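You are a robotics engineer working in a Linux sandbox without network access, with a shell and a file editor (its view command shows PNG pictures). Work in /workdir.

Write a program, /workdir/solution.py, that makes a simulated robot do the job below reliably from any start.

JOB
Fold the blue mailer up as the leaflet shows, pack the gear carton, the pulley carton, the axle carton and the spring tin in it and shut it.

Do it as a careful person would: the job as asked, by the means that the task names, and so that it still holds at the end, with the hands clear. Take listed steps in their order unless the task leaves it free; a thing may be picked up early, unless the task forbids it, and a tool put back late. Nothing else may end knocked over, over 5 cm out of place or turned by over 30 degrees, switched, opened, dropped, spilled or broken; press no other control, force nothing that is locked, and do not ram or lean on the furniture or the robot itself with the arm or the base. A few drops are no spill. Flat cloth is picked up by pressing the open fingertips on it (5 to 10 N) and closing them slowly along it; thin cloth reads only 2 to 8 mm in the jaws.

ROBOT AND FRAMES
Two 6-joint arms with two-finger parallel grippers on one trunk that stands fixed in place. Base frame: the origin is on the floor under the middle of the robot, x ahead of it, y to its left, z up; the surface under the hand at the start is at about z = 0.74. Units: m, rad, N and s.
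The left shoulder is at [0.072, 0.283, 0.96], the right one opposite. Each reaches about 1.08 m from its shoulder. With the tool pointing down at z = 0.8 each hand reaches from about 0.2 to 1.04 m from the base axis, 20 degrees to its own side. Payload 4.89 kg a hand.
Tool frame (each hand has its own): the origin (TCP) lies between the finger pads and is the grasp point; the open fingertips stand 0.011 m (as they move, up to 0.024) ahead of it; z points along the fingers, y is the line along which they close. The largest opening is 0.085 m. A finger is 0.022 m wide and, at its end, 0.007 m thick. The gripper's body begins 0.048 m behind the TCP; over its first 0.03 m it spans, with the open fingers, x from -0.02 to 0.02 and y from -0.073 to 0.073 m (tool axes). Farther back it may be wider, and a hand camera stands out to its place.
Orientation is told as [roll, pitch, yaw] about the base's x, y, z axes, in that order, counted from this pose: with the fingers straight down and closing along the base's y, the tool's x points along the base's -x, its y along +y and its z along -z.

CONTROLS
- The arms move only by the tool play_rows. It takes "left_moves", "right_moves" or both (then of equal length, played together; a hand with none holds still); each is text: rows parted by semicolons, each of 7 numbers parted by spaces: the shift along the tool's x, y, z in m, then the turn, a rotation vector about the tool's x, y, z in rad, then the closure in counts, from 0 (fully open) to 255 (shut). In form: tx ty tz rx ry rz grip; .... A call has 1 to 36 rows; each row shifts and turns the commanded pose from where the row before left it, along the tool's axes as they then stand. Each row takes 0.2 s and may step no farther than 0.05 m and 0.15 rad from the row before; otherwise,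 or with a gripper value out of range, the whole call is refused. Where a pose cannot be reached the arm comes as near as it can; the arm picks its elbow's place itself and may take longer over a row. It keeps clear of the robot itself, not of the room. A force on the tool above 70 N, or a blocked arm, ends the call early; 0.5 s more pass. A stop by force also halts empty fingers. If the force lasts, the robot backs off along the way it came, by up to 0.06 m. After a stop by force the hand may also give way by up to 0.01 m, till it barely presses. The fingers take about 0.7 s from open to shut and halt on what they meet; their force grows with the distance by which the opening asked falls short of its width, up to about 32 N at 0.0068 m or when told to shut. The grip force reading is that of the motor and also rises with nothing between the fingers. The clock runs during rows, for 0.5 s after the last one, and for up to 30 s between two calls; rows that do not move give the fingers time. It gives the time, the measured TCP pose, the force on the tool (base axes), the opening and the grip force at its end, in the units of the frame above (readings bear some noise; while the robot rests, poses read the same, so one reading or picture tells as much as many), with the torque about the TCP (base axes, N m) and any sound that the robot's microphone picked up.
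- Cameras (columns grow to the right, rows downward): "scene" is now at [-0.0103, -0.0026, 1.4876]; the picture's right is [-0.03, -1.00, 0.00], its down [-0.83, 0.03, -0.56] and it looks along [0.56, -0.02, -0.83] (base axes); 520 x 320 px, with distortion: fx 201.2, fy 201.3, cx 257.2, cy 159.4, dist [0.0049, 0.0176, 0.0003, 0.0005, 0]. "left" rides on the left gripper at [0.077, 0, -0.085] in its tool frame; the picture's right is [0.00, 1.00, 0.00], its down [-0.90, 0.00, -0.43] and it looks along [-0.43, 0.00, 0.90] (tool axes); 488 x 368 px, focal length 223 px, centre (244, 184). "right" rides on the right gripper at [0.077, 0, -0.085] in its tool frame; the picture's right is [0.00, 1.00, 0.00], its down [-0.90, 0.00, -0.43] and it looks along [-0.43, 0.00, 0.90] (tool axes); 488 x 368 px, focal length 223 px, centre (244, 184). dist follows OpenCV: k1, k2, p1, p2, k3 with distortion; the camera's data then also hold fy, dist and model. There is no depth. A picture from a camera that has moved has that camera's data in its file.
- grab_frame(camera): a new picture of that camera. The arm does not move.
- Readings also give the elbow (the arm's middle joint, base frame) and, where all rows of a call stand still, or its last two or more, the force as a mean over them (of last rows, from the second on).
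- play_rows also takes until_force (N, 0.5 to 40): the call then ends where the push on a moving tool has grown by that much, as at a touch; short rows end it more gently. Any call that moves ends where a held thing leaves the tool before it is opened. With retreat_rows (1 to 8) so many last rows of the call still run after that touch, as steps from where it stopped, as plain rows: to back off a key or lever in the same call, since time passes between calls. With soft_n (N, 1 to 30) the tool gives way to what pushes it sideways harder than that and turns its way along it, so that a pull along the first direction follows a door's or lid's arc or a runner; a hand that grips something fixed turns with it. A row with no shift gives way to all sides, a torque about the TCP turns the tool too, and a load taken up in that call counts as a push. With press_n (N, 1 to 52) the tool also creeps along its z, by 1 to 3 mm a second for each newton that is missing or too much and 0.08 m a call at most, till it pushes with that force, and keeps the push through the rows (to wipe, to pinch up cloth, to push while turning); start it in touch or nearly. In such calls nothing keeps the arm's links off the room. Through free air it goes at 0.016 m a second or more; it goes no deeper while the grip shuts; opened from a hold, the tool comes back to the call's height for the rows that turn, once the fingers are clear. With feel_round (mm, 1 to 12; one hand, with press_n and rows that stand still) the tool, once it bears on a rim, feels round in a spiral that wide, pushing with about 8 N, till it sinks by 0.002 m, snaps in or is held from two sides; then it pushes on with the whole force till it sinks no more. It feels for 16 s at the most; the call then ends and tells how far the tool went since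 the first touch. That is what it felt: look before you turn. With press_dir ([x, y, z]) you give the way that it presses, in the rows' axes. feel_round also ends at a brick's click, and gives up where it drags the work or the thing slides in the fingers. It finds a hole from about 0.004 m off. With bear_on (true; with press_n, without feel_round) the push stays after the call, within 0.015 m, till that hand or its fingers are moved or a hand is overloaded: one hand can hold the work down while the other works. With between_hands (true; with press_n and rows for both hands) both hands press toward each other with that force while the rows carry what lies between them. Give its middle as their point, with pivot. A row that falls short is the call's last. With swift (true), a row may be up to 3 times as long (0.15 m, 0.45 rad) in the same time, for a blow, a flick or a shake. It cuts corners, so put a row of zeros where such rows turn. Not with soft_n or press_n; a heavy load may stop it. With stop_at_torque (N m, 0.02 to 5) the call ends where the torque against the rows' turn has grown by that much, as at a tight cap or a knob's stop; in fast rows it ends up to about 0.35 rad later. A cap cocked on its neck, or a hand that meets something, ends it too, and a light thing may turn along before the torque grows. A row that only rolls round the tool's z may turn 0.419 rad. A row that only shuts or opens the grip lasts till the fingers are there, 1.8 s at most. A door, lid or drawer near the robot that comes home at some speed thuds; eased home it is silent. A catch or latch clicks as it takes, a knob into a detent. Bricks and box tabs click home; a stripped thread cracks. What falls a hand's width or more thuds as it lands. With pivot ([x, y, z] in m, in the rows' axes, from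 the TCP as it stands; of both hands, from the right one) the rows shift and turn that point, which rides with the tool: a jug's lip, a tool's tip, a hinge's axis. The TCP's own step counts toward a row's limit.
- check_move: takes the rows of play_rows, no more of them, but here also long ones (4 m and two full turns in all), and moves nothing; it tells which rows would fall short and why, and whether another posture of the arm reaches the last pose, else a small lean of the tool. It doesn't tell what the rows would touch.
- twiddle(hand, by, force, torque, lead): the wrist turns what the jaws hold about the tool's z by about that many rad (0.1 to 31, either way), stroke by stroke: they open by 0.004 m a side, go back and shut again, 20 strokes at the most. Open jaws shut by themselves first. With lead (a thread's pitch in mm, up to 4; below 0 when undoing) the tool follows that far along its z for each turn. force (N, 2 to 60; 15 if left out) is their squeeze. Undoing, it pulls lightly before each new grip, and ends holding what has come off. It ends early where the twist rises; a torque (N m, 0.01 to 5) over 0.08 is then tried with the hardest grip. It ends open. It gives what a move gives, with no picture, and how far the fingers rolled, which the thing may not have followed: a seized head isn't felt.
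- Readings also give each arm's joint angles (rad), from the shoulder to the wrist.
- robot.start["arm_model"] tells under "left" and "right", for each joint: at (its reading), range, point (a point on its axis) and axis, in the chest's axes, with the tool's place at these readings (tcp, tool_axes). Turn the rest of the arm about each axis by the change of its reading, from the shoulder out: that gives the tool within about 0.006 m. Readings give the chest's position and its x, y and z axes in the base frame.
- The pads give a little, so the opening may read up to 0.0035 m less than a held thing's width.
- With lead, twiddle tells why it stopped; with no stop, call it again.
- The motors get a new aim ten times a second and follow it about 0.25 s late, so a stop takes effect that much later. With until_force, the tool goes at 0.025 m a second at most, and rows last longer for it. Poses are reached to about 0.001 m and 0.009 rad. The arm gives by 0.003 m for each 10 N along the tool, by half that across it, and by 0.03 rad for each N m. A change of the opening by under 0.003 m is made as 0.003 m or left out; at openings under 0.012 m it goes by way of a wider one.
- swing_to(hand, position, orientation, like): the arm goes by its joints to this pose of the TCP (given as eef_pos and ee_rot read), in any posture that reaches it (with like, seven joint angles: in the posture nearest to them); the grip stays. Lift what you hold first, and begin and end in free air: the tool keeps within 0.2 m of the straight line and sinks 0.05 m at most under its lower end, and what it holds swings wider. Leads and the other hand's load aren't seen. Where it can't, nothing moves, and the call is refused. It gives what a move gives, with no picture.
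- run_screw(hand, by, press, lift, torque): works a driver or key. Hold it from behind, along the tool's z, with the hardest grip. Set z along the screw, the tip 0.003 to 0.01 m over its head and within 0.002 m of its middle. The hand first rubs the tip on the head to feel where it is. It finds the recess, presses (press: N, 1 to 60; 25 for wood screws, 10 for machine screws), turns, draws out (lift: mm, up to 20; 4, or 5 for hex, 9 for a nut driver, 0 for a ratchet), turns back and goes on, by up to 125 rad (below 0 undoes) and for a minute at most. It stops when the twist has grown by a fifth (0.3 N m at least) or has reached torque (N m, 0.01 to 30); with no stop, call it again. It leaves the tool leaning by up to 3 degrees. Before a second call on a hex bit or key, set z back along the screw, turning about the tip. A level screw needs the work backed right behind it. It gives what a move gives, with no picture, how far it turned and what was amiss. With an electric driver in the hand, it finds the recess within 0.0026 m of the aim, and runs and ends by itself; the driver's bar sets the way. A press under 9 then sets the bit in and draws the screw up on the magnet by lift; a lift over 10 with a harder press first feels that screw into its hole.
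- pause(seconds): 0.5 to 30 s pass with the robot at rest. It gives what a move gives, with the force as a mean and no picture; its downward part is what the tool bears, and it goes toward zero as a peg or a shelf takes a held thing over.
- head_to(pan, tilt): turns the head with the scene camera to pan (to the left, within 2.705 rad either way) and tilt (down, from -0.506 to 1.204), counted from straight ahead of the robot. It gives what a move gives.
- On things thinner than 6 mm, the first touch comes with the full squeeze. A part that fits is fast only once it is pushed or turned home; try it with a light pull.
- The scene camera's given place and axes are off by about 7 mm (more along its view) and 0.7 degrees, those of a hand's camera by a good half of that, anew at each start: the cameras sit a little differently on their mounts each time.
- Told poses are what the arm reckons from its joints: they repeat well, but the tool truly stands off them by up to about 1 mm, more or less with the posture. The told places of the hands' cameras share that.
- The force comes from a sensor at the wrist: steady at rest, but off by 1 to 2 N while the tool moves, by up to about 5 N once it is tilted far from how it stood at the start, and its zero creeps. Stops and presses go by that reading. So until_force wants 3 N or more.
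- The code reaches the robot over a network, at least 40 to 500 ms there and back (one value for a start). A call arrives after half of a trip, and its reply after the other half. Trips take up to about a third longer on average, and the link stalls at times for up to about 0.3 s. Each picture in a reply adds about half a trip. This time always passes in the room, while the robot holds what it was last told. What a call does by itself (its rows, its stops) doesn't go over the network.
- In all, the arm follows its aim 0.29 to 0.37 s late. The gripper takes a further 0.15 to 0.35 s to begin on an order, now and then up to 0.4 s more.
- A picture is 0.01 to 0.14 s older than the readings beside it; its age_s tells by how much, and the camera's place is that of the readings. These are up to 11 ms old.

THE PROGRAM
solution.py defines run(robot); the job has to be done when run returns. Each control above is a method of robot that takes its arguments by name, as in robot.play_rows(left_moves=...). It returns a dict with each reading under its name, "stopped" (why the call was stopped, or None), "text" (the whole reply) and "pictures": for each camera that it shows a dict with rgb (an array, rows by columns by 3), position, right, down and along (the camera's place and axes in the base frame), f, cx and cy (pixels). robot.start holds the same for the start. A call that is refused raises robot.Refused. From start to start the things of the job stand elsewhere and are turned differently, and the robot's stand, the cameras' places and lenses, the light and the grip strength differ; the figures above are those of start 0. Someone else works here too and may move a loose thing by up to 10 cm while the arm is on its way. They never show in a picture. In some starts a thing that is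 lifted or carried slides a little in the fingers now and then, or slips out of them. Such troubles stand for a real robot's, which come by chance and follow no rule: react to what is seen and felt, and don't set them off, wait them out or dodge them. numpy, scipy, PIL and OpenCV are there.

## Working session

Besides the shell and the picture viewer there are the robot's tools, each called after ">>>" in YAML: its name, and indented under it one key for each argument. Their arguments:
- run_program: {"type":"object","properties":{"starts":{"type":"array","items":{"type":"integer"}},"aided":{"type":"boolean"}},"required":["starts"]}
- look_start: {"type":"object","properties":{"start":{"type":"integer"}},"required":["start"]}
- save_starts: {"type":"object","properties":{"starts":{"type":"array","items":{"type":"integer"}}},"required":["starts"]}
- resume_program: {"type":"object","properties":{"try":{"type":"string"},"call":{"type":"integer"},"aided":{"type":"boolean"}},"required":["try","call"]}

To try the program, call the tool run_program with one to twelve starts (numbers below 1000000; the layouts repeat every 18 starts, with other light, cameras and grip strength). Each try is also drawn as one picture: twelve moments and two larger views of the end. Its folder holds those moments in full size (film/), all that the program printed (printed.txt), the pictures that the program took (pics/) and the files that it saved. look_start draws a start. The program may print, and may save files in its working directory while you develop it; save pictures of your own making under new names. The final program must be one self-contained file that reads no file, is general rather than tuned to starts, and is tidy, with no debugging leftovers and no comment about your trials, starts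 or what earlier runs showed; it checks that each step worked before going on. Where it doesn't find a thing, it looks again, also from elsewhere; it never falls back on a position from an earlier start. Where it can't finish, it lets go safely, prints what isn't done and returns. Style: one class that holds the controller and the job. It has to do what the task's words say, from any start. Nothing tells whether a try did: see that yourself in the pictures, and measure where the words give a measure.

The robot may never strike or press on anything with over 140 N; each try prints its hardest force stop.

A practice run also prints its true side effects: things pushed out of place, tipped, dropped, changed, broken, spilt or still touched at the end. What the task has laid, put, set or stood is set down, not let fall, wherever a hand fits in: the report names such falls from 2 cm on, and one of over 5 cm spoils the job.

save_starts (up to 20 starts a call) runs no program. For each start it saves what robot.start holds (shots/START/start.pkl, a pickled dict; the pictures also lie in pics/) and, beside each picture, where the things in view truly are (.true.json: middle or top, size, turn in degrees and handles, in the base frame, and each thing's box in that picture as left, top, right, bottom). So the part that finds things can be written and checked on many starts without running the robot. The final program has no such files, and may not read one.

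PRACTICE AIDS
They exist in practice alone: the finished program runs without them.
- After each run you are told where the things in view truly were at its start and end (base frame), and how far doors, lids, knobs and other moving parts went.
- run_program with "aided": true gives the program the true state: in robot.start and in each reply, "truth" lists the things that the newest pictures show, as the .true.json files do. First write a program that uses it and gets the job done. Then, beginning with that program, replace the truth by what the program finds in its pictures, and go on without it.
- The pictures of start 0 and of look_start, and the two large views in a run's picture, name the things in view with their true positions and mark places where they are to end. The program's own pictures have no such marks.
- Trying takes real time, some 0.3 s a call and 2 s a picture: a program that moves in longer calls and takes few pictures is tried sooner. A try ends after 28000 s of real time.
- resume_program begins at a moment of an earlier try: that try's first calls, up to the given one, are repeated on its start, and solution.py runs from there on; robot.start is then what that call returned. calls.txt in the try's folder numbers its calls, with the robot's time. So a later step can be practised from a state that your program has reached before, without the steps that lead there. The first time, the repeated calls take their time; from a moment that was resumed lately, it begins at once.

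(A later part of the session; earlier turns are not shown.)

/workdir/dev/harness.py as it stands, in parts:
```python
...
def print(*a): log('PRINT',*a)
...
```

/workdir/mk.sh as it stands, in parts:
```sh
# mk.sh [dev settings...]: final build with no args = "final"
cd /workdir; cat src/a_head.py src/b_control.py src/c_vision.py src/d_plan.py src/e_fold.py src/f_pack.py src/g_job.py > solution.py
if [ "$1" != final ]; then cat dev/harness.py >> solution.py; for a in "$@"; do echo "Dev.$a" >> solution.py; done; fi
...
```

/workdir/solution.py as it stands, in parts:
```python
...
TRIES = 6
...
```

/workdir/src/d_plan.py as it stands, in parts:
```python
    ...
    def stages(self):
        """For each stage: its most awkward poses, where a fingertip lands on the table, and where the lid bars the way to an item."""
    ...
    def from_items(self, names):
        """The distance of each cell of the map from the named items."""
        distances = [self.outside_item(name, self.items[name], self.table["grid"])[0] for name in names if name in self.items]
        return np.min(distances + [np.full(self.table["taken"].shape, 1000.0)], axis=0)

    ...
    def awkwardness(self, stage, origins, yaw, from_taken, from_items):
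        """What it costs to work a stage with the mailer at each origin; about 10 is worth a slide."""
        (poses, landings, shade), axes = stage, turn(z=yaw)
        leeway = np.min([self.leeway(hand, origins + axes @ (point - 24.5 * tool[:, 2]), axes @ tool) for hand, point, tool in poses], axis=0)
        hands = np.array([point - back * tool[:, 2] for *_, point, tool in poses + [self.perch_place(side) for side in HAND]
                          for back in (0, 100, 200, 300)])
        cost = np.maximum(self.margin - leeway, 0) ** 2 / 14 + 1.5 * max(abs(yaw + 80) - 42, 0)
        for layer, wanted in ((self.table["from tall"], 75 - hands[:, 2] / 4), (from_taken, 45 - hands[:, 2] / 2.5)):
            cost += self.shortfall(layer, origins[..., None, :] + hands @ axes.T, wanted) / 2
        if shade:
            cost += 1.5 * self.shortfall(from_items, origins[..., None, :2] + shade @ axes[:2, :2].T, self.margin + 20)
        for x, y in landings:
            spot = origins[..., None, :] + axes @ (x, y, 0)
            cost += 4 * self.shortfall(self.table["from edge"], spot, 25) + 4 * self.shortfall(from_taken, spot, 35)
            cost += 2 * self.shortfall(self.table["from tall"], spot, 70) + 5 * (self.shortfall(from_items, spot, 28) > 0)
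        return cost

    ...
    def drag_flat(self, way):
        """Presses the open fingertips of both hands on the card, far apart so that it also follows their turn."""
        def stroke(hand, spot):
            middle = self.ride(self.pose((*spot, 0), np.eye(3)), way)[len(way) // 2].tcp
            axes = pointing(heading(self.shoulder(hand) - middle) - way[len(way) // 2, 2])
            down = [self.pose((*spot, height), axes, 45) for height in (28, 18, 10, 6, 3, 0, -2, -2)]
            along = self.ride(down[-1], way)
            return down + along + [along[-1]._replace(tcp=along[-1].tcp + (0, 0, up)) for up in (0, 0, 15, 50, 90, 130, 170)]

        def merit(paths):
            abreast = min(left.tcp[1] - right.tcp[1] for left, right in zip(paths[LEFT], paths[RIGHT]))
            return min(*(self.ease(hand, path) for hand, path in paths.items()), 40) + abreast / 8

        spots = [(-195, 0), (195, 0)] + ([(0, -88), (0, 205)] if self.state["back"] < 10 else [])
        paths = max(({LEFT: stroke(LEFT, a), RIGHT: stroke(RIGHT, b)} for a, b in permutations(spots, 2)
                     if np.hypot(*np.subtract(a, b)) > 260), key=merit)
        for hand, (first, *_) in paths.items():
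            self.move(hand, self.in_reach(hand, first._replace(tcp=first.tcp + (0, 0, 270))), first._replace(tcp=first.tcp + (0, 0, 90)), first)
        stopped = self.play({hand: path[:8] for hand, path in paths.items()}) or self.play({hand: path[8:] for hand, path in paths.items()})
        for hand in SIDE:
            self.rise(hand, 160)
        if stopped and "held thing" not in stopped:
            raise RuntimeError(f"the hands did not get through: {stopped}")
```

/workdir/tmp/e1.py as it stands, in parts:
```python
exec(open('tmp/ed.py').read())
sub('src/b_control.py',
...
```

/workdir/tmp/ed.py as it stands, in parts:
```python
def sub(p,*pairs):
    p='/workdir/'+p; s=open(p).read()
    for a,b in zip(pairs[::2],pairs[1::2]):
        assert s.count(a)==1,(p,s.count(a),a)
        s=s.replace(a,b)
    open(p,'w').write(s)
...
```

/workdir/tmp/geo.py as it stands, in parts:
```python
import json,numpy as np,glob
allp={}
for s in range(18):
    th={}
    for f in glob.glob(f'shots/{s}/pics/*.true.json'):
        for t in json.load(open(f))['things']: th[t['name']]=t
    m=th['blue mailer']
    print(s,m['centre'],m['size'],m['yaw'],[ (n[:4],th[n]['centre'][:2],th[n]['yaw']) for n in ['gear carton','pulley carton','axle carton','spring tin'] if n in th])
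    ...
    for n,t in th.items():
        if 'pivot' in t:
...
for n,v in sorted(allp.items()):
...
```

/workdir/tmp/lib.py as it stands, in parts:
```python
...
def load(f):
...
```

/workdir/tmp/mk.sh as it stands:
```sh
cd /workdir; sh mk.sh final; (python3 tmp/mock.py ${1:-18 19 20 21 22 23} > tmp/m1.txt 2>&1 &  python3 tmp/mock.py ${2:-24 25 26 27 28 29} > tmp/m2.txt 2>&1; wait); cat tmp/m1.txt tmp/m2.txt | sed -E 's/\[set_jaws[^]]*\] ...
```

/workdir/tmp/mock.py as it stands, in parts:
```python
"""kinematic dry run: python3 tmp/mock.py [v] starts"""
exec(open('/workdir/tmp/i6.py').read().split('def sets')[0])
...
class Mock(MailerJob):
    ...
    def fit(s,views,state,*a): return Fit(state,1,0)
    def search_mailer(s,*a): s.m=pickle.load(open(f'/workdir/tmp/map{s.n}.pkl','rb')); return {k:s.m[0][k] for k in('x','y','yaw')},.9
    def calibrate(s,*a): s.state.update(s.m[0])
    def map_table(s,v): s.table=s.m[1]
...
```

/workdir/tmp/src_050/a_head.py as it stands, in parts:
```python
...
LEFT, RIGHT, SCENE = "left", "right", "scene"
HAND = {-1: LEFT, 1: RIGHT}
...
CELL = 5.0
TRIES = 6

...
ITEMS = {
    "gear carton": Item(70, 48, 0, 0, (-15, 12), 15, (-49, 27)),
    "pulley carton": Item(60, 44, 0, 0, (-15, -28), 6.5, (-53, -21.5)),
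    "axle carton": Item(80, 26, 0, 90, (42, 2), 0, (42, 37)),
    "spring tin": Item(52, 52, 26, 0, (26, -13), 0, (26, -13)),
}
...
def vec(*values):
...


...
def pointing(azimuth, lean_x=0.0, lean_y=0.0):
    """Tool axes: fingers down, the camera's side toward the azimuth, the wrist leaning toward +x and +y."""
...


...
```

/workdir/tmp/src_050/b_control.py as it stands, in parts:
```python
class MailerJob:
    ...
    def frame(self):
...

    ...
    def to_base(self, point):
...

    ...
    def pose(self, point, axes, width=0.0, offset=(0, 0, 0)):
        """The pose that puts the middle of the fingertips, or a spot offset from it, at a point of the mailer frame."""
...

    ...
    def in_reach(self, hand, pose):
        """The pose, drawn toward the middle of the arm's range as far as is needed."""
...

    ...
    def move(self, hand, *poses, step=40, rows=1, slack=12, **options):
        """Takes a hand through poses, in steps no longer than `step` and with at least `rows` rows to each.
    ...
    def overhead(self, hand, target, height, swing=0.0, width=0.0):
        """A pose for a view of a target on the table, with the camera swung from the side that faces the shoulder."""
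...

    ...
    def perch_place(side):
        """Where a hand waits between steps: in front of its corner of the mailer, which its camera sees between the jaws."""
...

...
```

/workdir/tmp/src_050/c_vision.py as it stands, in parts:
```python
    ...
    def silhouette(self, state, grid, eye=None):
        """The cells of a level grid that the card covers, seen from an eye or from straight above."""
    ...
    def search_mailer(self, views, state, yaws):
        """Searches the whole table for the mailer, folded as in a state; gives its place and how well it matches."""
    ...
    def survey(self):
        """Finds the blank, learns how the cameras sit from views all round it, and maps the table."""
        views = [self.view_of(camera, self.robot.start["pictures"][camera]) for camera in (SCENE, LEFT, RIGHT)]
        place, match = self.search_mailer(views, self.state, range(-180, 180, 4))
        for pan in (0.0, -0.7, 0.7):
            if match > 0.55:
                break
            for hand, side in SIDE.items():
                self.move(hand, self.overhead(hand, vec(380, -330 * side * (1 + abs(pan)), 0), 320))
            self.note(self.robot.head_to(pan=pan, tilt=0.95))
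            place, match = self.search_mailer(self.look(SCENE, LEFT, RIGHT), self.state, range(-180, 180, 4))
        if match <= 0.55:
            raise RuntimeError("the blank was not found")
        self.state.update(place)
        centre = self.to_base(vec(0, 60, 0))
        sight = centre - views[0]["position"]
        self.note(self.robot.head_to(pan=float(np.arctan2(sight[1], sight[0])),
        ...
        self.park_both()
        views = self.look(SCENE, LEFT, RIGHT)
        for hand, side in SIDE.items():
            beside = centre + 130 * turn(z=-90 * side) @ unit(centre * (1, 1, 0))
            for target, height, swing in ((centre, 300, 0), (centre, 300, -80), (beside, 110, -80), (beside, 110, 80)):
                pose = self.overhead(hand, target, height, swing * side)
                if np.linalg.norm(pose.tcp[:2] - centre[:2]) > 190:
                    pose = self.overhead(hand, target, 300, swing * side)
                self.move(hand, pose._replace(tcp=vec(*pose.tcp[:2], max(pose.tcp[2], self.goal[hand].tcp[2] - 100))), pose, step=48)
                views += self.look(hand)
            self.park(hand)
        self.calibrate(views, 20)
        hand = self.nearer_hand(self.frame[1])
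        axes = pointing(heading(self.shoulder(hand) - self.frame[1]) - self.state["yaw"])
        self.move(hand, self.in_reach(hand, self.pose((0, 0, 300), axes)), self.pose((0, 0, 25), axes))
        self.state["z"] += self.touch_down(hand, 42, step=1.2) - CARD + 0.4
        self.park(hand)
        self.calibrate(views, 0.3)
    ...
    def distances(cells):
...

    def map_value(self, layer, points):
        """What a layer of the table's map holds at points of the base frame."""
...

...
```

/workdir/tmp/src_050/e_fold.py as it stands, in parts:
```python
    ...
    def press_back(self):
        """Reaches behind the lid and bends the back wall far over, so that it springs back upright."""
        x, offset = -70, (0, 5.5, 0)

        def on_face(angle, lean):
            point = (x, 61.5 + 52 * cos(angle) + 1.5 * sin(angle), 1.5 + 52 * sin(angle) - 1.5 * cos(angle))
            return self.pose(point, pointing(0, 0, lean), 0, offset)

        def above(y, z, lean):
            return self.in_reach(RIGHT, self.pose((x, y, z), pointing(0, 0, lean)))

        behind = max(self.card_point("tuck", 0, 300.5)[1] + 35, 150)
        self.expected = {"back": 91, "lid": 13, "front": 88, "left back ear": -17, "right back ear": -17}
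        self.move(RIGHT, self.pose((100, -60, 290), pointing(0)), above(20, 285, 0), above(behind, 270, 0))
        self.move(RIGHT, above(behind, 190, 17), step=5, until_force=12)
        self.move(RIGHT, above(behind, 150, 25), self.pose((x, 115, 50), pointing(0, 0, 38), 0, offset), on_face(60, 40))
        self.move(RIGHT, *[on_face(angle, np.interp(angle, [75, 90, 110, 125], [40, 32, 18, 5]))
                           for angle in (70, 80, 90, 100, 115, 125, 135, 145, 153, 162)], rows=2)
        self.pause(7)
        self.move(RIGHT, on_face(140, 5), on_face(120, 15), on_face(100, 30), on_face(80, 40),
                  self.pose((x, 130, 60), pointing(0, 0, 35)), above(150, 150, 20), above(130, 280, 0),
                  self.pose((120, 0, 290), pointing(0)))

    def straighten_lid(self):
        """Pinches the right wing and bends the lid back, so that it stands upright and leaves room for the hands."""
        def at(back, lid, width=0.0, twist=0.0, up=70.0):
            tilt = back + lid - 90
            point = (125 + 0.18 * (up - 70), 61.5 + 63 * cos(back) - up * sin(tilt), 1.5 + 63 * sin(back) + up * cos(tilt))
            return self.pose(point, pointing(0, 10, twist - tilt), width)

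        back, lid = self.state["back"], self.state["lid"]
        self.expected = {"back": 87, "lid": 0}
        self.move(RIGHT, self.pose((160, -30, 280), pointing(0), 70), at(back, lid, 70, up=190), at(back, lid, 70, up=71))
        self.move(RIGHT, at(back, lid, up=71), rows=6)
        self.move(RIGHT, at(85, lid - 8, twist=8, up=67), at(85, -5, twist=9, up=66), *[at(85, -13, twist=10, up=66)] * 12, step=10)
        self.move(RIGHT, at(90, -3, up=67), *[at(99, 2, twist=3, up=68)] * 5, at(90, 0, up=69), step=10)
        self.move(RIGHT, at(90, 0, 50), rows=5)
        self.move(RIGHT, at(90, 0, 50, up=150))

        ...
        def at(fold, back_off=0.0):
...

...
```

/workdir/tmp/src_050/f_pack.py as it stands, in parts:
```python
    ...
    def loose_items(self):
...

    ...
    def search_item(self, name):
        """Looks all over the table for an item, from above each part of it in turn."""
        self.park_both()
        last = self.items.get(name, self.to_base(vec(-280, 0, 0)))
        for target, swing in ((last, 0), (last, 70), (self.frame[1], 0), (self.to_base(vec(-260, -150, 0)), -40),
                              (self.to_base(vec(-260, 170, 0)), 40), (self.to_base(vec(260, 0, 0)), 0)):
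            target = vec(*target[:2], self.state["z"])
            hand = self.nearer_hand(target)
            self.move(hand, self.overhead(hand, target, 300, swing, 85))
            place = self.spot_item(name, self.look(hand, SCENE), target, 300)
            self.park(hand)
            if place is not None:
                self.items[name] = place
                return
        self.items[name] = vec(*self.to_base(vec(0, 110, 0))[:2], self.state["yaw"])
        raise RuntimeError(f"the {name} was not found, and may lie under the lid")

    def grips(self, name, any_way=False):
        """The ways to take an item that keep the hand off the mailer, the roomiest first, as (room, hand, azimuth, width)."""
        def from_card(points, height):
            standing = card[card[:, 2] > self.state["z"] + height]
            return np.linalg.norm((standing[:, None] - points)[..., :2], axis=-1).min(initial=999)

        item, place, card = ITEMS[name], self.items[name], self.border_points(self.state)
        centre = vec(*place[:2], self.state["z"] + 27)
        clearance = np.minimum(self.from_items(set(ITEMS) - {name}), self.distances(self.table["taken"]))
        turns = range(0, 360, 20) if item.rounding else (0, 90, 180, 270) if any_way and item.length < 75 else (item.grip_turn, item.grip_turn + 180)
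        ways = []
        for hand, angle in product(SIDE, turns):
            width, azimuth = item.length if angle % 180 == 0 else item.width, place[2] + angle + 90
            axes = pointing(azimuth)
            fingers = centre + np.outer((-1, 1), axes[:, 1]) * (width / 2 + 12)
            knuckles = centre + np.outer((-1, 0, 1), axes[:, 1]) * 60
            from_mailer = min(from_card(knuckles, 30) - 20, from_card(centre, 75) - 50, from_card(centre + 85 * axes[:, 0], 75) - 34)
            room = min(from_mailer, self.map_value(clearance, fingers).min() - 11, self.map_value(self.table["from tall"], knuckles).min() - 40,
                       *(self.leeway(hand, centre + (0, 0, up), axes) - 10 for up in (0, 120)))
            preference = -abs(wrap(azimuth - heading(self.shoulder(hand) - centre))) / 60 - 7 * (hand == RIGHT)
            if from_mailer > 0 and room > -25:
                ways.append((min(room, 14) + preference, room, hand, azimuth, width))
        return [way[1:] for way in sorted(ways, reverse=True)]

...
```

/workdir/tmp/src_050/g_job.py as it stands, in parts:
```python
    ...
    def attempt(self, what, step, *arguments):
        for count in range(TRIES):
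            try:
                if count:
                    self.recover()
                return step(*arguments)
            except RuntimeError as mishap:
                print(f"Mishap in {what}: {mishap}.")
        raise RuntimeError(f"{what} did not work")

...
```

```bash
cd /workdir; python3 - <<'E'
exec(open('tmp/ed.py').read())
sub('src/c_vision.py','self.overhead(hand, vec(380, -330 * side * (1 + abs(pan)), 0), 320))','self.overhead(hand, vec(380, -330 * side * (1 + abs(pan)), 0), 320), slack=np.inf)',
'''                self.move(hand, pose._replace(tcp=vec(*pose.tcp[:2], max(pose.tcp[2], self.goal[hand].tcp[2] - 100))), pose, step=48)
''','''                above = pose._replace(tcp=vec(*pose.tcp[:2], max(pose.tcp[2], self.goal[hand].tcp[2] - 100)))
                self.move(hand, self.in_reach(hand, above), pose, step=48, slack=np.inf)
''')
sub('src/f_pack.py','self.move(hand, self.overhead(hand, target, 300, swing, 85))','self.move(hand, self.overhead(hand, target, 300, swing, 85), slack=np.inf)',
'knuckles = centre + np.outer((-1, 0, 1), axes[:, 1]) * 60','knuckles = centre + np.outer(range(-60, 61, 20), axes[:, 1])')
sub('src/a_head.py','TRIES = 6','TRIES = 8')
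sub('tmp/mock.py',"def search_mailer(s,*a): s.m=pickle.load(open(f'/workdir/tmp/map{s.n}.pkl','rb')); return","def search_mailer(s,*a): s.m=s.load(); return",
"    def calibrate(s,*a)","""    def load(s):
        m=list(pickle.load(open(f'/workdir/tmp/map{s.n}.pkl','rb')))
        if os.environ.get('Q'):
            g=np.random.default_rng(s.n+1000*int(os.environ['Q'])); d=vec(g.uniform(-30,60),g.uniform(-100,100),0)
            m[1]['grid']=m[1]['grid']+d; m[2]={k:v+d for k,v in m[2].items()}; m[0]['x']+=d[0]; m[0]['y']+=d[1]; s.leaf=(s.leaf[0]+d,s.leaf[1]); s.table=m[1]; s.items=m[2]
            for _ in range(300):
                t={**m[0],'x':m[0]['x']+g.uniform(-50,50),'y':m[0]['y']+g.uniform(-70,70),'yaw':m[0]['yaw']+g.uniform(-30,30)}; c=s.silhouette(t,m[1]['grid'])
                if not m[1]['taken'][c].any() and s.from_items(ITEMS)[c].min()>5 and m[1]['from edge'][c].min()>-5: m[0]=t; break
            s.table={}; s.items={}; print('  at',*np.round([m[0][k] for k in('x','y','yaw')]),'start shift',np.round(d[:2]))
        return m
    def calibrate(s,*a)""")
E
sed -n '/def map_table/,/def outside_item/p' src/c_vision.py; time Q=1 sh tmp/mk.sh "18 19 20 21 22 23 24 25 26" "27 28 29 30 31 32 33 35" | sed -E 's/at\([^ ]*//g; s/slide[0-9]\([^)]*\)/s/g; s/aside-//g; s/\[drag_flat[^]]*wrists[^]]*\]//g' | grep -E "start|\[|Mishap|Giving|Error|line" 
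```

```text
    def map_table(self, views):
        """Maps where the table top is, and where something stands on it."""
        grid = self.level_grid(self.frame[1], 750, CELL, self.state["z"])
        from_card = ndimage.distance_transform_edt(~self.silhouette(self.state, grid)) * CELL
        ring = (from_card > 8) & (from_card < 40)
        seen = [self.from_above(view, view["rgb"], grid) for view in views]
        for camera in (LEFT, RIGHT, SCENE):
            self.table_colour[camera] = np.median(np.vstack(
                [rgb[clear & ring] for view, (rgb, clear) in zip(views, seen) if view["camera"] == camera] + [[170, 160, 130]]), axis=0)
        votes, total = np.zeros((2, *ring.shape))
        for view, (_, clear) in zip(views, seen):
            light = np.log((cv2.GaussianBlur(view["rgb"], (0, 0), 0.7) + 12) / (self.table_colour[view["camera"]] + 12)).astype(np.float32)
            rough = cv2.morphologyEx(light, cv2.MORPH_GRADIENT, np.ones((3, 3), np.uint8)).max(-1)
            red, green, blue = cv2.split(light)
            bare = (abs(red - green) < 0.06) & (abs(green - blue) < 0.075) & (green > -1.1) & (rough < 0.12)
            sight = grid - view["position"]
            weight = clear * (sight[..., 2] / (sight ** 2).sum(-1)) ** 2
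            votes += weight * self.from_above(view, bare.astype(np.float32), grid)[0]
            total += weight
        free = ((votes > 0.5 * total) | (from_card < 8)) & (np.linalg.norm(grid - self.frame[1], axis=-1) < 600)
        parts = ndimage.label(ndimage.binary_opening(free, iterations=2))[0]
        top = np.zeros(free.shape, np.uint8)
        bare_cells = np.argwhere((parts == parts[parts.shape[0] // 2, parts.shape[1] // 2]) & (from_card > 8))
        cv2.fillConvexPoly(top, cv2.convexHull(np.int32(bare_cells[:, ::-1])), 1)
        taken = ndimage.binary_erosion(top, iterations=3) & ~free
        parts = ndimage.label(taken)[0]
        taken &= np.bincount(parts.ravel())[parts] > 5
        self.table = {"grid": grid, "taken": taken, "from edge": self.distances(top == 0), "from tall": self.distances(self.tall(grid, taken))}

    def tall(self, grid, taken):
        """What hides a large patch of the table counts as tall, like the leaflet; so does the wall behind it."""
        parts = ndimage.label(ndimage.binary_opening(ndimage.binary_closing(taken, iterations=2), iterations=5))[0]
        tall = (parts > 0) & (np.bincount(parts.ravel())[parts] > 850)
        if not tall.any():
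            return tall
        offsets = grid - self.frame[1]
        distance = np.linalg.norm(offsets, axis=-1)
        foot = offsets[tall & (distance < distance[tall].min() + 12)].mean(0)
        return tall | ((offsets - foot) @ unit(foot) > 100)

    @staticmethod
    def distances(cells):
        return ndimage.distance_transform_edt(~cells) * CELL if cells.any() else np.full(cells.shape, 1000.0)

    def map_value(self, layer, points):
        """What a layer of the table's map holds at points of the base frame."""
        cells = np.clip(np.rint((points[..., :2] - self.table["grid"][0, 0, :2]) / CELL).astype(int), 0, len(layer) - 1)
        return layer[cells[..., 1], cells[..., 0]]

    @staticmethod
    def outside_item(name, place, points):
start 18
  at 632.0 -122.0 -75.0 start shift [23. -9.]
start 19
  at 366.0 -477.0 -115.0 start shift [-10. -21.]
   packing the pulley carton p27 [pick:1388 r leeway -1] [pick:1389 r leeway -10]   [carry:1401 r leeway -7]
start 20
  at 373.0 -184.0 -112.0 start shift [ 22. -43.]
   raising the front wall g34 s  s   [drag_flat:948 r leeway -34] [drag_flat:949 r leeway -48]
start 21
  at 675.0 -213.0 34.0 start shift [  4. -84.]
start 22
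  at 395.0 -153.0 -46.0 start shift [-30.  84.]
   lifting the back wall g212 s458 s  s  [pick:1389 l leeway -0]   [carry:1401 l leeway 3]  
start 23
  at 690.0 -78.0 -67.0 start shift [ 0. 81.]
start 24
  at 616.0 -178.0 -17.0 start shift [ -1. -48.]
start 25
  at 451.0 -205.0 -100.0 start shift [44. 26.]
start 26
  at 346.0 -183.0 -109.0 start shift [-15.  19.]
   straightening the lid [straighten_lid:1108 r leeway -15] [straighten_lid:1109 r leeway -1]
   packing the gear carton g38 [pick:1389 l leeway -1]   [carry:1401 l leeway 2]
start 27
  at 559.0 -191.0 -41.0 start shift [-27.  12.]
start 28
  at 647.0 -195.0 -32.0 start shift [ 43. -23.]
start 29
  at 631.0 -52.0 -48.0 start shift [45. 65.]
start 30
  at 605.0 -342.0 -78.0 start shift [ -9. -95.]
start 31
  at 571.0 -156.0 44.0 start shift [32. 90.]
   folding the right back ear [fold_ear:1145 r leaflet -1] [fold_ear:1145 r taken 0] [fold_ear:1146 r leaflet 2] [fold_ear:1146 r taken 0]
start 32
  at 384.0 -260.0 -96.0 start shift [ 49. -53.]
   rolling the right wall [land:281 r taken 0]
start 33
  at 433.0 -157.0 -116.0 start shift [45. 75.]
   rolling the right wall [land:281 r taken 0]
   packing the axle carton a42 [pick:1388 l taken 0] [pick:1389 l taken 0]   [carry:1401 l taken 0]
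start 35
  at 623.0 -242.0 -48.0 start shift [ -1. -24.]
real	4m23.913s
user	6m47.326s
sys	0m1.492s
```

```bash
cd /workdir; python3 - <<'E'
exec(open('tmp/ed.py').read())
sub('src/d_plan.py','spots = [(-195, 0), (195, 0)] +','spots = [(-195, 0), (195, 0), (-80, -10), (80, -10)] +')
sub('src/e_fold.py','self.move(RIGHT, self.pose((160, -30, 280), pointing(0), 70), at(back, lid, 70, up=190), at(back, lid, 70, up=71))',
'''self.move(RIGHT, self.in_reach(RIGHT, self.pose((160, -30, 280), pointing(0), 70)), at(back, lid, 70, up=190), at(back, lid, 70, up=71))''',
'self.move(RIGHT, self.pose((100, -60, 290), pointing(0)), above(20, 285, 0)','self.move(RIGHT, self.in_reach(RIGHT, self.pose((100, -60, 290), pointing(0))), above(20, 285, 0)',
'                  self.pose((120, 0, 290), pointing(0)))','                  self.in_reach(RIGHT, self.pose((120, 0, 290), pointing(0))))')
E
sh mk.sh final; (Q=1 python3 tmp/mock.py 31 > tmp/m1.txt & Q=1 python3 tmp/mock.py 20 26 > tmp/m2.txt; wait); cat tmp/m1.txt tmp/m2.txt | sed -E 's/\[set_jaws[^]]*\]//g; s/\[[a-z_0-9:]* [lr] wrists (1[6-9].|200)\]//g' | grep -E "slide|\[|at " | cut -c1-330; python3 -c "
import pickle;print(pickle.load(open('tmp/leaf.pkl','rb'))[13])"
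```

```text
built
  at 571.0 -156.0 44.0 start shift [32. 90.]
   lifting the back wall slide8(541,-185,3) at(90,150),(-100,-70) slide8(541,-185,-36) at(140,150),(-60,-70) 
   folding the right back ear [fold_ear:1145 r leaflet -1] [fold_ear:1145 r taken 0] [fold_ear:1146 r leaflet 2] [fold_ear:1146 r taken 0]
   folding the left back ear slide7(501,-125,-71)
  at 373.0 -184.0 -112.0 start shift [ 22. -43.]
   raising the front wall aside-g34 slide8(453,-204,-101) at(-200,50),(70,90) slide2(473,-214,-96) at(-190,0),(200,40) 
   shutting the lid slide6(453,-154,-86)    
  at 346.0 -183.0 -109.0 start shift [-15.  19.]
   straightening the lid [straighten_lid:1108 r leeway -15] [straighten_lid:1109 r leeway -1]
   folding the right back ear slide8(425,-153,-88) slide1(435,-143,-83)
   packing the gear carton aside-g38 [pick:1389 l leeway -1]   [carry:1401 l leeway 2]
{'name': 'leaflet', 'centre': [0.886, -0.162, 0.873], 'size': [0.42, 0.193, 0.265], 'yaw': -93.0, 'tilt': 0, 'foot_top_z': [0.74, 1.005], 'box': [0, 182, 152, 368]}
```

```bash
cd /workdir; cat > tmp/q1.py <<'E'
import os,sys
os.environ['Q']='1'
src=open('/workdir/tmp/mock.py').read().split("if __name__")[0]; exec(src)
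J=Mock(31,False); J.survey(); J.state.update(x=541,y=-185,yaw=-36,back=87,front=89)
st=J.stages()['right ears']; ft=J.distances(J.table['taken']); fi=J.from_items(J.loose_items())
print(J.awkwardness(st,J.frame[1],-36,ft,fi))
hands=np.array([p-b*t[:,2] for *_,p,t in st.poses for b in (0,100,200,300)])
for h in hands: print(h.round(),J.to_base(h).round(),J.map_value(J.table['from tall'],J.to_base(h)).round(),J.map_value(ft,J.to_base(h)).round())
im=np.dstack([J.table['taken']*255,(J.table['from tall']==0)*255,(J.table['from edge']>0)*128]).astype(np.uint8)
cv2.imwrite('tmp/a.png',cv2.resize(im[::-1],None,fx=2,fy=2,interpolation=0)); print(J.table['grid'][0,0])
E
python3 tmp/q1.py
```

```text
  at 571.0 -156.0 44.0 start shift [32. 90.]
11.549731159831953
[-45. -62.  38.] [ 468. -208.  778.] 345.0 199.0
[-79. -62. 132.] [ 441. -188.  872.] 375.0 221.0
[-113.  -62.  226.] [ 413. -168.  966.] 401.0 240.0
[-148.  -62.  320.] [ 385. -148. 1060.] 432.0 261.0
[123. 106.  34.] [ 703. -171.  774.] 112.0 112.0
[185. 106. 113.] [ 753. -208.  852.] 60.0 60.0
[246. 106. 192.] [ 803. -244.  931.] 10.0 10.0
[308. 106. 270.] [ 853. -280. 1010.] 0.0 0.0
[185. 106. 113.] [ 753. -208.  852.] 60.0 60.0
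[246. 106. 192.] [ 803. -244.  931.] 10.0 10.0
[308. 106. 270.] [ 853. -280. 1010.] 0.0 0.0
[369. 106. 349.] [ 902. -316. 1089.] 15.0 15.0
[138.  31.  23.] [ 671. -241.  763.] 145.0 145.0
[166.  -5. 112.] [ 672. -286.  852.] 147.0 125.0
[193. -41. 201.] [ 673. -332.  941.] 113.0 81.0
[221. -77. 291.] [ 674. -377. 1030.] 87.0 36.0
[ 145. -100.  132.] [ 600. -351.  872.] 166.0 68.0
[ 163. -100.  231.] [ 614. -361.  971.] 149.0 58.0
[ 180. -100.  329.] [ 628. -372. 1069.] 131.0 43.0
[ 197. -100.  428.] [ 642. -382. 1168.] 119.0 30.0
[116. -16.  18.] [ 625. -266.  757.] 190.0 146.0
[140. -16. 115.] [ 645. -281.  854.] 170.0 130.0
[164. -16. 212.] [ 664. -295.  952.] 148.0 120.0
[188. -16. 309.] [ 684. -309. 1049.] 124.0 106.0
[-199.98 -843.12  739.67]
```

```bash
cd /workdir; python3 - <<'E'
exec(open('tmp/ed.py').read())
sub('src/d_plan.py','''        hands = np.array([point - back * tool[:, 2] for *_, point, tool in poses + [self.perch_place(side) for side in HAND]
                          for back in (0, 100, 200, 300)])''','''        hands = np.array([point + tool @ (out, 0, -back) for *_, point, tool in poses + [self.perch_place(side) for side in HAND]
                          for out, back in ((0, 0), (0, 100), (60, 110), (0, 200), (0, 300))])''')
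sub('src/g_job.py','''            except RuntimeError as mishap:
                print(f"Mishap in {what}: {mishap}.")''','''            except (RuntimeError, ValueError, self.robot.Refused) as mishap:
                print(f"Mishap in {what}: {mishap}.")''')
E
sh tmp/mk.sh "18 19 20 21 22 23 24 25 26" "27 28 29 30 31 32 33 35" | sed -E 's/at\([^ ]*//g; s/\[drag_flat[^]]*wrists[^]]*\]//g; s/(folding|rolling|packing) the //; s/ +/ /g' | tr '\n' ';' | sed 's/;start/\nstart/g'; echo; Q=2 sh tmp/mk.sh "18 19 20 21 22 23 24 25 26" "27 28 29 30 31 32 33 35" | sed -E 's/at\([^ ]*//g; s/slide[0-9]\([^)]*\)/s/g; s/aside-//g; s/\[drag_flat[^]]*wrists[^]]*\]//g' | grep -E "start|\[|Mishap|Giving|Error|line" | grep -B1 -E "\[|Mishap|Giving|Error|line" | grep -v "^--"
```

```text
built
start 18; lifting the back wall aside-a57 slide3(571,-103,-65) ; squaring the back wall slide5(571,-153,-55); right back ear [fold_ear:1146 r taken 0]
start 19; lifting the back wall aside-s46 ; raising the front wall slide8(439,-452,-117) ; right back ear slide3(439,-452,-102); left wing aside-s65 slide8(439,-372,-102) slide8(429,-292,-97) slide2(429,-272,-87) ; gear carton slide6(409,-332,-102) ; pulley carton [pick:1377 r leeway 2] ; shutting the lid slide8(409,-252,-102) slide8(439,-172,-92) 
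start 20; raising the front wall aside-g30 aside-g192 slide8(463,-89,-107) 
start 21; lifting the back wall aside-g39 slide8(609,-158,-17) slide8(569,-158,-57) 
start 22; raising the front wall slide6(443,-144,-83) 
start 23; lifting the back wall aside-p362 aside-s63 slide8(633,-111,-57) slide2(613,-111,-52) ; raising the front wall slide3(643,-111,-67) ; squaring the back wall slide6(583,-121,-42); right wall slide4(583,-81,-57)
start 24; raising the front wall slide4(588,-102,-57) ; squaring the back wall slide3(558,-132,-57)
start 25; shutting the lid slide4(440,-157,-91) 
start 26; lifting the back wall slide8(350,-167,-77) ; raising the front wall slide8(430,-147,-87) 
start 27; raising the front wall slide2(590,-115,-59) ; squaring the back wall slide3(560,-135,-54)
start 28; squaring the back wall slide2(566,-147,-57)
start 29; raising the front wall slide5(601,-52,-64) ; squaring the back wall slide7(571,-112,-44); left back ear aside-g56 ; right wall slide3(591,-83,-59)
start 30; raising the front wall slide4(574,-178,-65) ; shutting the lid slide2(564,-178,-55) 
start 31; lifting the back wall slide8(457,-243,15) slide8(457,-243,-24) slide8(437,-223,-64) ; raising the front wall slide5(487,-183,-74) 
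start 32; raising the front wall aside-s140 slide8(429,-141,-81) 
start 33; lifting the back wall aside-a104 aside-p41 slide8(368,-111,-93) [pick:1388 l taken 0] [pick:1389 l taken 0] [carry:1401 l taken 0] ; right back ear slide7(438,-141,-83); left back ear [fold_ear:1146 l taken 0]
start 35; squaring the back wall aside-g36 aside-g40 slide8(562,-174,-55) ;
start 18
  at 646.0 -79.0 -102.0 start shift [ 14. -64.]
   packing the pulley carton [pick:1389 l taken 0]   [carry:1401 l taken 0]
start 19
  at 356.0 -520.0 -89.0 start shift [-17. -12.]
   folding the right back ear [fold_ear:1146 r taken 0]
   packing the pulley carton p27 [pick:1377 r leeway -19] [pick:1388 r leeway 1] [pick:1389 r leeway -8]   [carry:1401 r leeway -5]
start 20
  at 444.0 -164.0 -86.0 start shift [12.  3.]
start 21
  at 716.0 -36.0 30.0 start shift [38. 88.]
start 22
  at 387.0 -327.0 -53.0 start shift [ -8. -81.]
start 23
  at 731.0 -206.0 -53.0 start shift [-22. -56.]
start 24
  at 594.0 -208.0 -57.0 start shift [ 31. -57.]
start 25
  at 458.0 -246.0 -61.0 start shift [ 60. -24.]
start 26
  at 374.0 -127.0 -122.0 start shift [-14.  28.]
   packing the gear carton g34 [pick:1388 l leeway 0] [pick:1389 l leeway -8]   [carry:1401 l leeway -5]
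start 27
  at 509.0 -158.0 -68.0 start shift [-29. -23.]
start 28
  at 580.0 -169.0 -82.0 start shift [ 5. 19.]
start 29
  at 651.0 -176.0 -55.0 start shift [ 42. -92.]
start 30
  at 633.0 -175.0 -71.0 start shift [ 6. 61.]
start 31
  at 507.0 -212.0 74.0 start shift [5. 6.]
start 32
  at 340.0 -171.0 -71.0 start shift [17. 22.]
start 33
  at 334.0 -92.0 -136.0 start shift [-22.  36.]
   lifting the back wall a104 p41 s  [pick:1388 l taken 0] [pick:1389 l taken 0]   [carry:1401 l taken 0]   
   raising the front wall s  [hold_panel:961 l taken 0] [bear_down:301 l taken 0]
   squaring the back wall [hold_panel:961 l taken 0] [bear_down:301 l taken 0]
start 35
  at 626.0 -116.0 -48.0 start shift [-15.  62.]
```

```bash
cd /workdir
sh mk.sh final; rm -rf tmp/src_052; cp -r src tmp/src_052; wc -l solution.py; grep -nE "truth|pickle|open\(|Dev|harness" solution.py; ls runs | sed 's/.*_start//' | sort -n | uniq | tr '\n' ' '; echo; sed -n '/def outside_item/,$p' src/c_vision.py; sed -n '/def search_mailer/,/def track/p' src/c_vision.py
```

```text
built
1641 solution.py
0 1 2 3 7 10 17 18 19 20 21 22 23 24 25 26 27 28 29 36 37 38 39 40 41 44 47 48 49 50 51 54 55 56 57 58 59 62 63 65 67 68 69 70 71 72 73 75 77 78 79 82 83 84 85 86 88 91 92 93 94 95 98 99 105 107 109 110 111 112 113 114 116 119 121 122 123 125 127 131 
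    def outside_item(name, place, points):
        """How far points lie outside an item whose place is (x, y, yaw); and their offsets along and across it."""
        item = ITEMS[name]
        offsets = (points[..., :2] - place[:2]) @ turn(z=place[2])[:2, :2]
        beyond = abs(offsets) - (item.length / 2, item.width / 2) + item.rounding
        return np.linalg.norm(np.maximum(beyond, 0), axis=-1) + np.minimum(beyond.max(-1), 0) - item.rounding, offsets

    def item_colour(self, name, view):
        """About 1 on the item's top and 0 on the table; white print and glare count where they border on its colour."""
        red, green, blue = cv2.split((cv2.GaussianBlur(view["rgb"], (0, 0), 0.6) / self.table_colour[view["camera"]]).astype(np.float32))
        if name == "pulley carton" and self.in_mailer(name):
            return np.clip((np.minimum(red, green) - 0.4 * blue - 0.12) / 0.35, 0, 1.2)
        if name == "pulley carton":
            colour = np.log(np.maximum(np.minimum(1.25 * np.minimum(red, green), blue), 0.4)) / 0.5
            colour[(colour < -0.1) & (np.ptp([red, green, blue], axis=0) > 0.13)] = -0.1
            return cv2.morphologyEx(colour, cv2.MORPH_CLOSE, np.ones((5, 5), np.uint8))
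        colour = {"gear carton": np.minimum((red - 0.93 * green) / 0.16, (blue - 1.08 * green) / 0.27),
                  "axle carton": (green - red - 0.55 * abs(blue - green)) / 0.27,
                  "spring tin": (red - np.maximum(green, blue)) / 0.54}[name]
        pale = (blue > 1.12) & (blue > 1.08 * green) & (red > 0.75 * green)
        seeds = ndimage.binary_opening(colour > 0.6)
        glare = ndimage.binary_propagation(seeds, mask=pale | (colour > 0.4)) & pale
        return cv2.morphologyEx(np.clip(np.maximum(colour, 1.2 * glare - 0.2), -0.2, 1.2).astype(np.float32), cv2.MORPH_CLOSE, np.ones((3, 3), np.uint8))

    def match_item(self, name, views, centre, half, cell, yaws, height=ITEM_HEIGHT):
        """The place (x, y, yaw) within a square where the item's top stands out best on all four sides, and by how much."""
        item, reach = ITEMS[name], np.ceil(48 / cell + 3) * cell
        grid = self.level_grid(centre, half + reach, cell, self.state["z"] + height - 2)
        colour, total = np.zeros((2, *grid.shape[:2]), np.float32)
        for view in views:
            seen, clear = self.from_above(view, self.item_colour(name, view), grid)
            weight = clear * (300 / np.linalg.norm(grid - view["position"], axis=-1)) ** 3
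            colour += weight * seen
            total += weight
        colour /= total + 1e-6
        allowed = (abs(grid[..., :2] - centre[:2]).max(-1) <= half) & (total > 0)
        allowed &= (self.map_value(self.table["from edge"], grid) > 0) & (self.map_value(self.table["from tall"], grid) > 15)
        allowed &= self.map_value(self.from_items(set(ITEMS) - {name}), grid) > 0
        window, found = self.level_grid((0, 0), reach, cell, 0), []
        for yaw in yaws[:1] if item.rounding else yaws:
            outside, offsets = self.outside_item(name, vec(0, 0, yaw), window)
            inside = np.clip(0.5 - outside / cell, 0, 1) * (0.2 + np.exp(np.minimum(outside, 0) / 4))
            rim = np.clip(0.5 + outside / cell, 0, 1) * np.clip(3 - outside / cell, 0, 1)
            x, y = np.moveaxis(offsets / (item.length, item.width), -1, 0)
            means = [cv2.filter2D(colour, -1, part / part.sum())
                     for part in [inside] + [rim * sector for sector in (x > abs(y), -x > abs(y), y > abs(x), -y > abs(x))]]
            around = np.mean(means[1:], axis=0)
            if cell > 1:
                around = 0.3 * around + 0.7 * np.max(means[1:], axis=0)
            score = np.where(allowed, means[0] - around, -1)
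            found.append((score.max(), *grid.reshape(-1, 3)[score.argmax(), :2], yaw))
        return vec(*max(found)[1:]), max(found)[0]

    def spot_item(self, name, views, centre, half, height=ITEM_HEIGHT):
        """The item's place if the views show it within `half` of the centre, else None."""
        place, score = self.match_item(name, views, centre, half, 3, range(0, 180, 10), height)
        if score < (0.38 if half > 150 else 0.28):
            return None
        return self.match_item(name, views, place, 8, 1, place[2] + np.arange(-16, 17, 2), height)[0]

    def find_items(self, views):
        """Searches the table for the items, and takes them off the map of what must not be touched."""
        grid = self.table["grid"]
        for name in sorted(ITEMS, key="pulley carton".__eq__):
            place = self.spot_item(name, views, grid[len(grid) // 2, len(grid) // 2], 560)
            if place is not None:
                self.items[name] = place
                self.table["taken"] &= self.outside_item(name, place, grid)[0] > 27

    def search_mailer(self, views, state, yaws):
        """Searches the whole table for the mailer, folded as in a state; gives its place and how well it matches."""
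        grid = self.level_grid((500, 0), 1000, 6, self.state["z"] + CARD)
        window = self.level_grid((state["x"], state["y"]), 396, 6, self.state["z"] + CARD)
        blue, seen = np.array([self.from_above(view, view["blue"], grid) for view in views]).swapaxes(0, 1)
        blue = (blue * seen).sum(0) / np.maximum(seen.sum(0), 1)
        found = []
        for yaw in yaws:
            shape = self.silhouette({**state, "yaw": yaw}, window, self.eye(views[0])[0])
            pattern = 3.0 * shape - 2.0 * ndimage.binary_dilation(shape, iterations=5)
            score = cv2.filter2D(blue, -1, pattern / abs(pattern).sum(), borderType=cv2.BORDER_CONSTANT)
            found.append((score.max(), *grid.reshape(-1, 3)[score.argmax(), :2], yaw))
        return dict(zip(("x", "y", "yaw"), max(found)[1:])), max(found)[0]

    def locate(self):
        """Measures the mailer's place and folds anew, if need be from elsewhere; gives the pictures."""
        for _ in range(2):
            free = [hand for hand in SIDE if hand not in self.holds]
            for hand in free:
                self.settle(hand)
            views = self.look(SCENE, LEFT, RIGHT)
            if self.track(views):
                return views
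            for hand in free:
                self.park(hand)
        raise RuntimeError("the mailer was lost from sight")

    def track(self, views):
```

>>> run_program:
  starts: [144,145,146,147,148,149,150,151,152,153,154,155]

```text
start 144: the program ran to its end; ended at 1176 s after 602 calls; force stops 0; side effects: none; picture: runs/052_start144/film.png
truly, at the start (base frame, m): blue mailer middle [0.59, -0.084, 0.741], turned -81.0 degrees; gear carton middle [0.363, 0.074, 0.749], turned 155.0 degrees; blue mailer inside top [0.594, -0.083, 0.743], turned -81.0 degrees; pulley carton middle [0.485, 0.201, 0.749], turned -52.0 degrees; axle carton middle [0.432, 0.139, 0.748], turned -80.0 degrees; spring tin middle [0.498, 0.297, 0.749], turned -98.0 degrees; blue mailer right front ear middle [0.521, -0.229, 0.741], turned to -0.0 degrees (shut 90.0, open 0.0); blue mailer front wall middle [0.499, -0.099, 0.741], turned to 0.0 degrees (shut 90.0, open 0.0); blue mailer right outer wall middle [0.613, -0.222, 0.741], turned to 0.0 degrees (shut 90.0, open 0.0); blue mailer right wall top middle [0.619, -0.256, 0.741], turned to 0.0 degrees (shut 90.0, open 0.0); blue mailer right inner wall middle [0.625, -0.29, 0.741], turned to 0.0 degrees (shut 90.0, open 0.0); blue mailer right back ear middle [0.702, -0.199, 0.741], turned to 0.0 degrees (shut 90.0, open 0.0); blue mailer back wall middle [0.682, -0.068, 0.741], turned to -0.0 degrees (shut 90.0, open 0.0); door lever middle [0.573, 0.731, 1.021], turned to -0.0 degrees (shut 0.0, open 40.0); blue mailer left front ear middle [0.478, 0.032, 0.741], turned to -0.0 degrees (shut 90.0, open 0.0); blue mailer left outer wall middle [0.567, 0.055, 0.741], turned to 0.0 degrees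 (shut 90.0, open 0.0)
truly, at the end (base frame, m): blue mailer right wall top middle [0.63, -0.241, 0.804], turned to 91.5 degrees (shut 90.0, open 0.0); blue mailer left wall top middle [0.518, -0.063, 0.804], turned to 92.3 degrees (shut 90.0, open 0.0); blue mailer right lid wing middle [0.625, -0.233, 0.779], turned to 92.7 degrees (shut 90.0, open 0.0); blue mailer right outer wall middle [0.631, -0.244, 0.773], turned to 89.6 degrees (shut 90.0, open 0.0); blue mailer left lid wing middle [0.523, -0.07, 0.779], turned to 91.4 degrees (shut 90.0, open 0.0); blue mailer left outer wall middle [0.516, -0.06, 0.773], turned to 89.6 degrees (shut 90.0, open 0.0); blue mailer right inner wall middle [0.627, -0.238, 0.773], turned to 87.8 degrees (shut 90.0, open 0.0); blue mailer left inner wall middle [0.52, -0.066, 0.773], turned to 87.1 degrees (shut 90.0, open 0.0); blue mailer lid middle [0.574, -0.152, 0.802], turned to 91.5 degrees (shut 90.0, open 0.0); blue mailer front wall middle [0.521, -0.185, 0.773], turned to 89.5 degrees (shut 90.0, open 0.0); red magnet middle [0.784, -0.367, 0.759], turned -45.0 degrees; blue mailer back wall middle [0.625, -0.12, 0.773], turned to 90.7 degrees (shut 90.0, open 0.0); blue magnet middle [0.837, -0.42, 0.759], turned -45.0 degrees; steel yoke ring middle [0.866, -0.301, 0.756], turned 135.0 degrees; motor foot middle [0.983, -0.417, 0.786], turned -45.0 degrees; brown bearing bridge middle [0.979, -0.244, 0.744], turned -45.0 degrees
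truly, parts that move: blue mailer right front ear turns from 90 (shut) to 0 (open) degrees: -0 at the start, -49.4 to 153 on the way, 89.5 at the end; blue mailer front wall turns from 90 (shut) to 0 (open) degrees: 0 at the start, 0 to 153.9 on the way, 89.5 at the end; blue mailer right outer wall turns from 90 (shut) to 0 (open) degrees: 0 at the start, 0 to 90.4 on the way, 89.6 at the end; blue mailer right wall top turns from 90 (shut) to 0 (open) degrees: 0 at the start, -0.1 to 99.1 on the way, 91.5 at the end; blue mailer right inner wall turns from 90 (shut) to 0 (open) degrees: 0 at the start, -0.2 to 110.2 on the way, 87.8 at the end; blue mailer right back ear turns from 90 (shut) to 0 (open) degrees: 0 at the start, -16.1 to 150.4 on the way, 89.5 at the end; blue mailer back wall turns from 90 (shut) to 0 (open) degrees: -0 at the start, -1.5 to 150.2 on the way, 90.7 at the end; door lever turns from 0 (shut) to 40 (open) degrees: -0 at the start, -0 to -0 on the way, -0 at the end
The mailer is folded, packed and shut.

start 145: the program ran to its end; ended at 1324 s after 710 calls; force stops 0; side effects: none; picture: runs/052_start145/film.png
truly, at the start (base frame, m): blue mailer middle [0.38, -0.501, 0.741], turned -98.0 degrees; gear carton middle [0.277, -0.084, 0.749], turned 109.0 degrees; blue mailer inside top [0.384, -0.502, 0.743], turned -98.0 degrees; pulley carton middle [0.277, -0.207, 0.749], turned 121.0 degrees; axle carton middle [0.541, -0.156, 0.748], turned -71.0 degrees; spring tin middle [0.377, -0.227, 0.749], turned -103.0 degrees; blue mailer back wall middle [0.472, -0.514, 0.741], turned to -0.0 degrees (shut 90.0, open 0.0); blue mailer lid middle [0.563, -0.526, 0.741], turned to -0.0 degrees (shut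 90.0, open 0.0); blue mailer right back ear middle [0.453, -0.645, 0.741], turned to 0.0 degrees (shut 90.0, open 0.0); blue mailer right lid wing middle [0.548, -0.645, 0.741], turned to 0.0 degrees (shut 90.0, open 0.0); blue mailer right outer wall middle [0.361, -0.64, 0.741], turned to 0.0 degrees (shut 90.0, open 0.0); blue mailer tuck flap middle [0.65, -0.537, 0.741], turned to -0.0 degrees (shut 90.0, open 0.0); blue mailer right wall top middle [0.357, -0.675, 0.741], turned to 0.0 degrees (shut 90.0, open 0.0); blue mailer left back ear middle [0.488, -0.382, 0.741], turned to 0.0 degrees (shut 90.0, open 0.0); blue mailer left lid wing middle [0.579, -0.406, 0.741], turned to 0.0 degrees (shut 90.0, open 0.0); blue mailer right inner wall middle [0.352, -0.709, 0.741], turned to 0.0 degrees (shut 90.0, open 0.0)
truly, at the end (base frame, m): blue mailer middle [0.449, -0.161, 0.741], turned -88.0 degrees; blue mailer left wall top middle [0.446, -0.056, 0.804], turned to 92.2 degrees (shut 90.0, open 0.0); blue mailer right wall top middle [0.452, -0.267, 0.804], turned to 93.5 degrees (shut 90.0, open 0.0); blue mailer left lid wing middle [0.447, -0.066, 0.779], turned to 93.2 degrees (shut 90.0, open 0.0); blue mailer left outer wall middle [0.446, -0.053, 0.773], turned to 89.6 degrees (shut 90.0, open 0.0); blue mailer right lid wing middle [0.453, -0.257, 0.779], turned to 92.8 degrees (shut 90.0, open 0.0); blue mailer right outer wall middle [0.452, -0.27, 0.773], turned to 89.6 degrees (shut 90.0, open 0.0); blue mailer left inner wall middle [0.446, -0.06, 0.773], turned to 87.1 degrees (shut 90.0, open 0.0); blue mailer right inner wall middle [0.452, -0.263, 0.773], turned to 85.9 degrees (shut 90.0, open 0.0); blue mailer lid middle [0.45,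 -0.161, 0.802], turned to 91.5 degrees (shut 90.0, open 0.0); blue mailer front wall middle [0.387, -0.163, 0.773], turned to 89.4 degrees (shut 90.0, open 0.0); blue mailer back wall middle [0.51, -0.16, 0.773], turned to 90.7 degrees (shut 90.0, open 0.0); leaflet middle [0.793, -0.401, 0.873], turned -88.0 degrees
truly, parts that move: blue mailer back wall turns from 90 (shut) to 0 (open) degrees: -0 at the start, -1.5 to 151.4 on the way, 90.7 at the end; blue mailer lid turns from 90 (shut) to 0 (open) degrees: -0 at the start, -55 to 91.5 on the way, 91.5 at the end; blue mailer right back ear turns from 90 (shut) to 0 (open) degrees: 0 at the start, -17.3 to 150.1 on the way, 89.5 at the end; blue mailer right lid wing turns from 90 (shut) to 0 (open) degrees: 0 at the start, -0.4 to 156 on the way, 92.8 at the end; blue mailer right outer wall turns from 90 (shut) to 0 (open) degrees: 0 at the start, 0 to 90.4 on the way, 89.6 at the end; blue mailer tuck flap turns from 90 (shut) to 0 (open) degrees: -0 at the start, -0 to 99.4 on the way, 88.1 at the end; blue mailer right wall top turns from 90 (shut) to 0 (open) degrees: 0 at the start, -0.2 to 98.5 on the way, 93.5 at the end; blue mailer left back ear turns from 90 (shut) to 0 (open) degrees: 0 at the start, -40.8 to 151 on the way, 89.6 at the end
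Mishap in raising the front wall: the jaws did not close on the axle carton.
The mailer is folded, packed and shut.

start 146: the program ran to its end; ended at 1066 s after 591 calls; force stops 0; side effects: none; picture: runs/052_start146/film.png
truly, at the start (base frame, m): blue mailer middle [0.393, -0.17, 0.741], turned -87.0 degrees; gear carton middle [0.542, 0.069, 0.749], turned 152.0 degrees; blue mailer inside top [0.397, -0.17, 0.743], turned -87.0 degrees; pulley carton middle [0.713, 0.126, 0.749], turned -66.0 degrees; axle carton middle [0.697, 0.02, 0.748], turned 145.0 degrees; spring tin middle [0.618, 0.179, 0.749], turned -125.0 degrees; blue mailer back wall middle [0.486, -0.165, 0.741], turned to -0.0 degrees (shut 90.0, open 0.0); blue mailer right back ear middle [0.491, -0.298, 0.741], turned to 0.0 degrees (shut 90.0, open 0.0); blue mailer lid middle [0.577, -0.16, 0.741], turned to -0.0 degrees (shut 90.0, open 0.0); blue mailer right lid wing middle [0.584, -0.281, 0.741], turned to 0.0 degrees (shut 90.0, open 0.0); blue mailer right outer wall middle [0.4, -0.31, 0.741], turned to 0.0 degrees (shut 90.0, open 0.0); blue mailer tuck flap middle [0.665, -0.156, 0.741], turned to -0.0 degrees (shut 90.0, open 0.0); blue mailer right wall top middle [0.402, -0.345, 0.741], turned to 0.0 degrees (shut 90.0, open 0.0); blue mailer right inner wall middle [0.404, -0.379, 0.741], turned to 0.0 degrees (shut 90.0, open 0.0); blue mailer left lid wing middle [0.571, -0.04, 0.741], turned to 0.0 degrees (shut 90.0, open 0.0); blue mailer left back ear middle [0.477, -0.033, 0.741], turned to 0.0 degrees (shut 90.0, open 0.0)
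truly, at the end (base frame, m): blue mailer left wall top middle [0.444, -0.063, 0.804], turned to 92.4 degrees (shut 90.0, open 0.0); blue mailer right wall top middle [0.447, -0.273, 0.804], turned to 93.3 degrees (shut 90.0, open 0.0); blue mailer left outer wall middle [0.444, -0.059, 0.773], turned to 89.6 degrees (shut 90.0, open 0.0); blue mailer left lid wing middle [0.445, -0.072, 0.779], turned to 93.9 degrees (shut 90.0, open 0.0); blue mailer right lid wing middle [0.448, -0.264, 0.779], turned to 93.1 degrees (shut 90.0, open 0.0); blue mailer right outer wall middle [0.447, -0.276, 0.773], turned to 89.6 degrees (shut 90.0, open 0.0); blue mailer left inner wall middle [0.444, -0.066, 0.773], turned to 86.9 degrees (shut 90.0, open 0.0); blue mailer right inner wall middle [0.447, -0.269, 0.773], turned to 86.0 degrees (shut 90.0, open 0.0); blue mailer lid middle [0.446, -0.168, 0.802], turned to 91.5 degrees (shut 90.0, open 0.0); blue mailer front wall middle [0.384, -0.169, 0.773], turned to 89.3 degrees (shut 90.0, open 0.0); red magnet middle [0.395, -0.514, 0.759], turned -90.0 degrees; blue mailer back wall middle [0.507, -0.167, 0.773], turned to 90.7 degrees (shut 90.0, open 0.0); steel yoke ring middle [0.5, -0.525, 0.756], turned 90.0 degrees; blue magnet middle [0.395, -0.589, 0.759], turned -90.0 degrees; brown bearing bridge middle [0.62, -0.565, 0.744], turned -90.0 degrees; motor foot middle [0.5, -0.69, 0.786], turned -90.0 degrees
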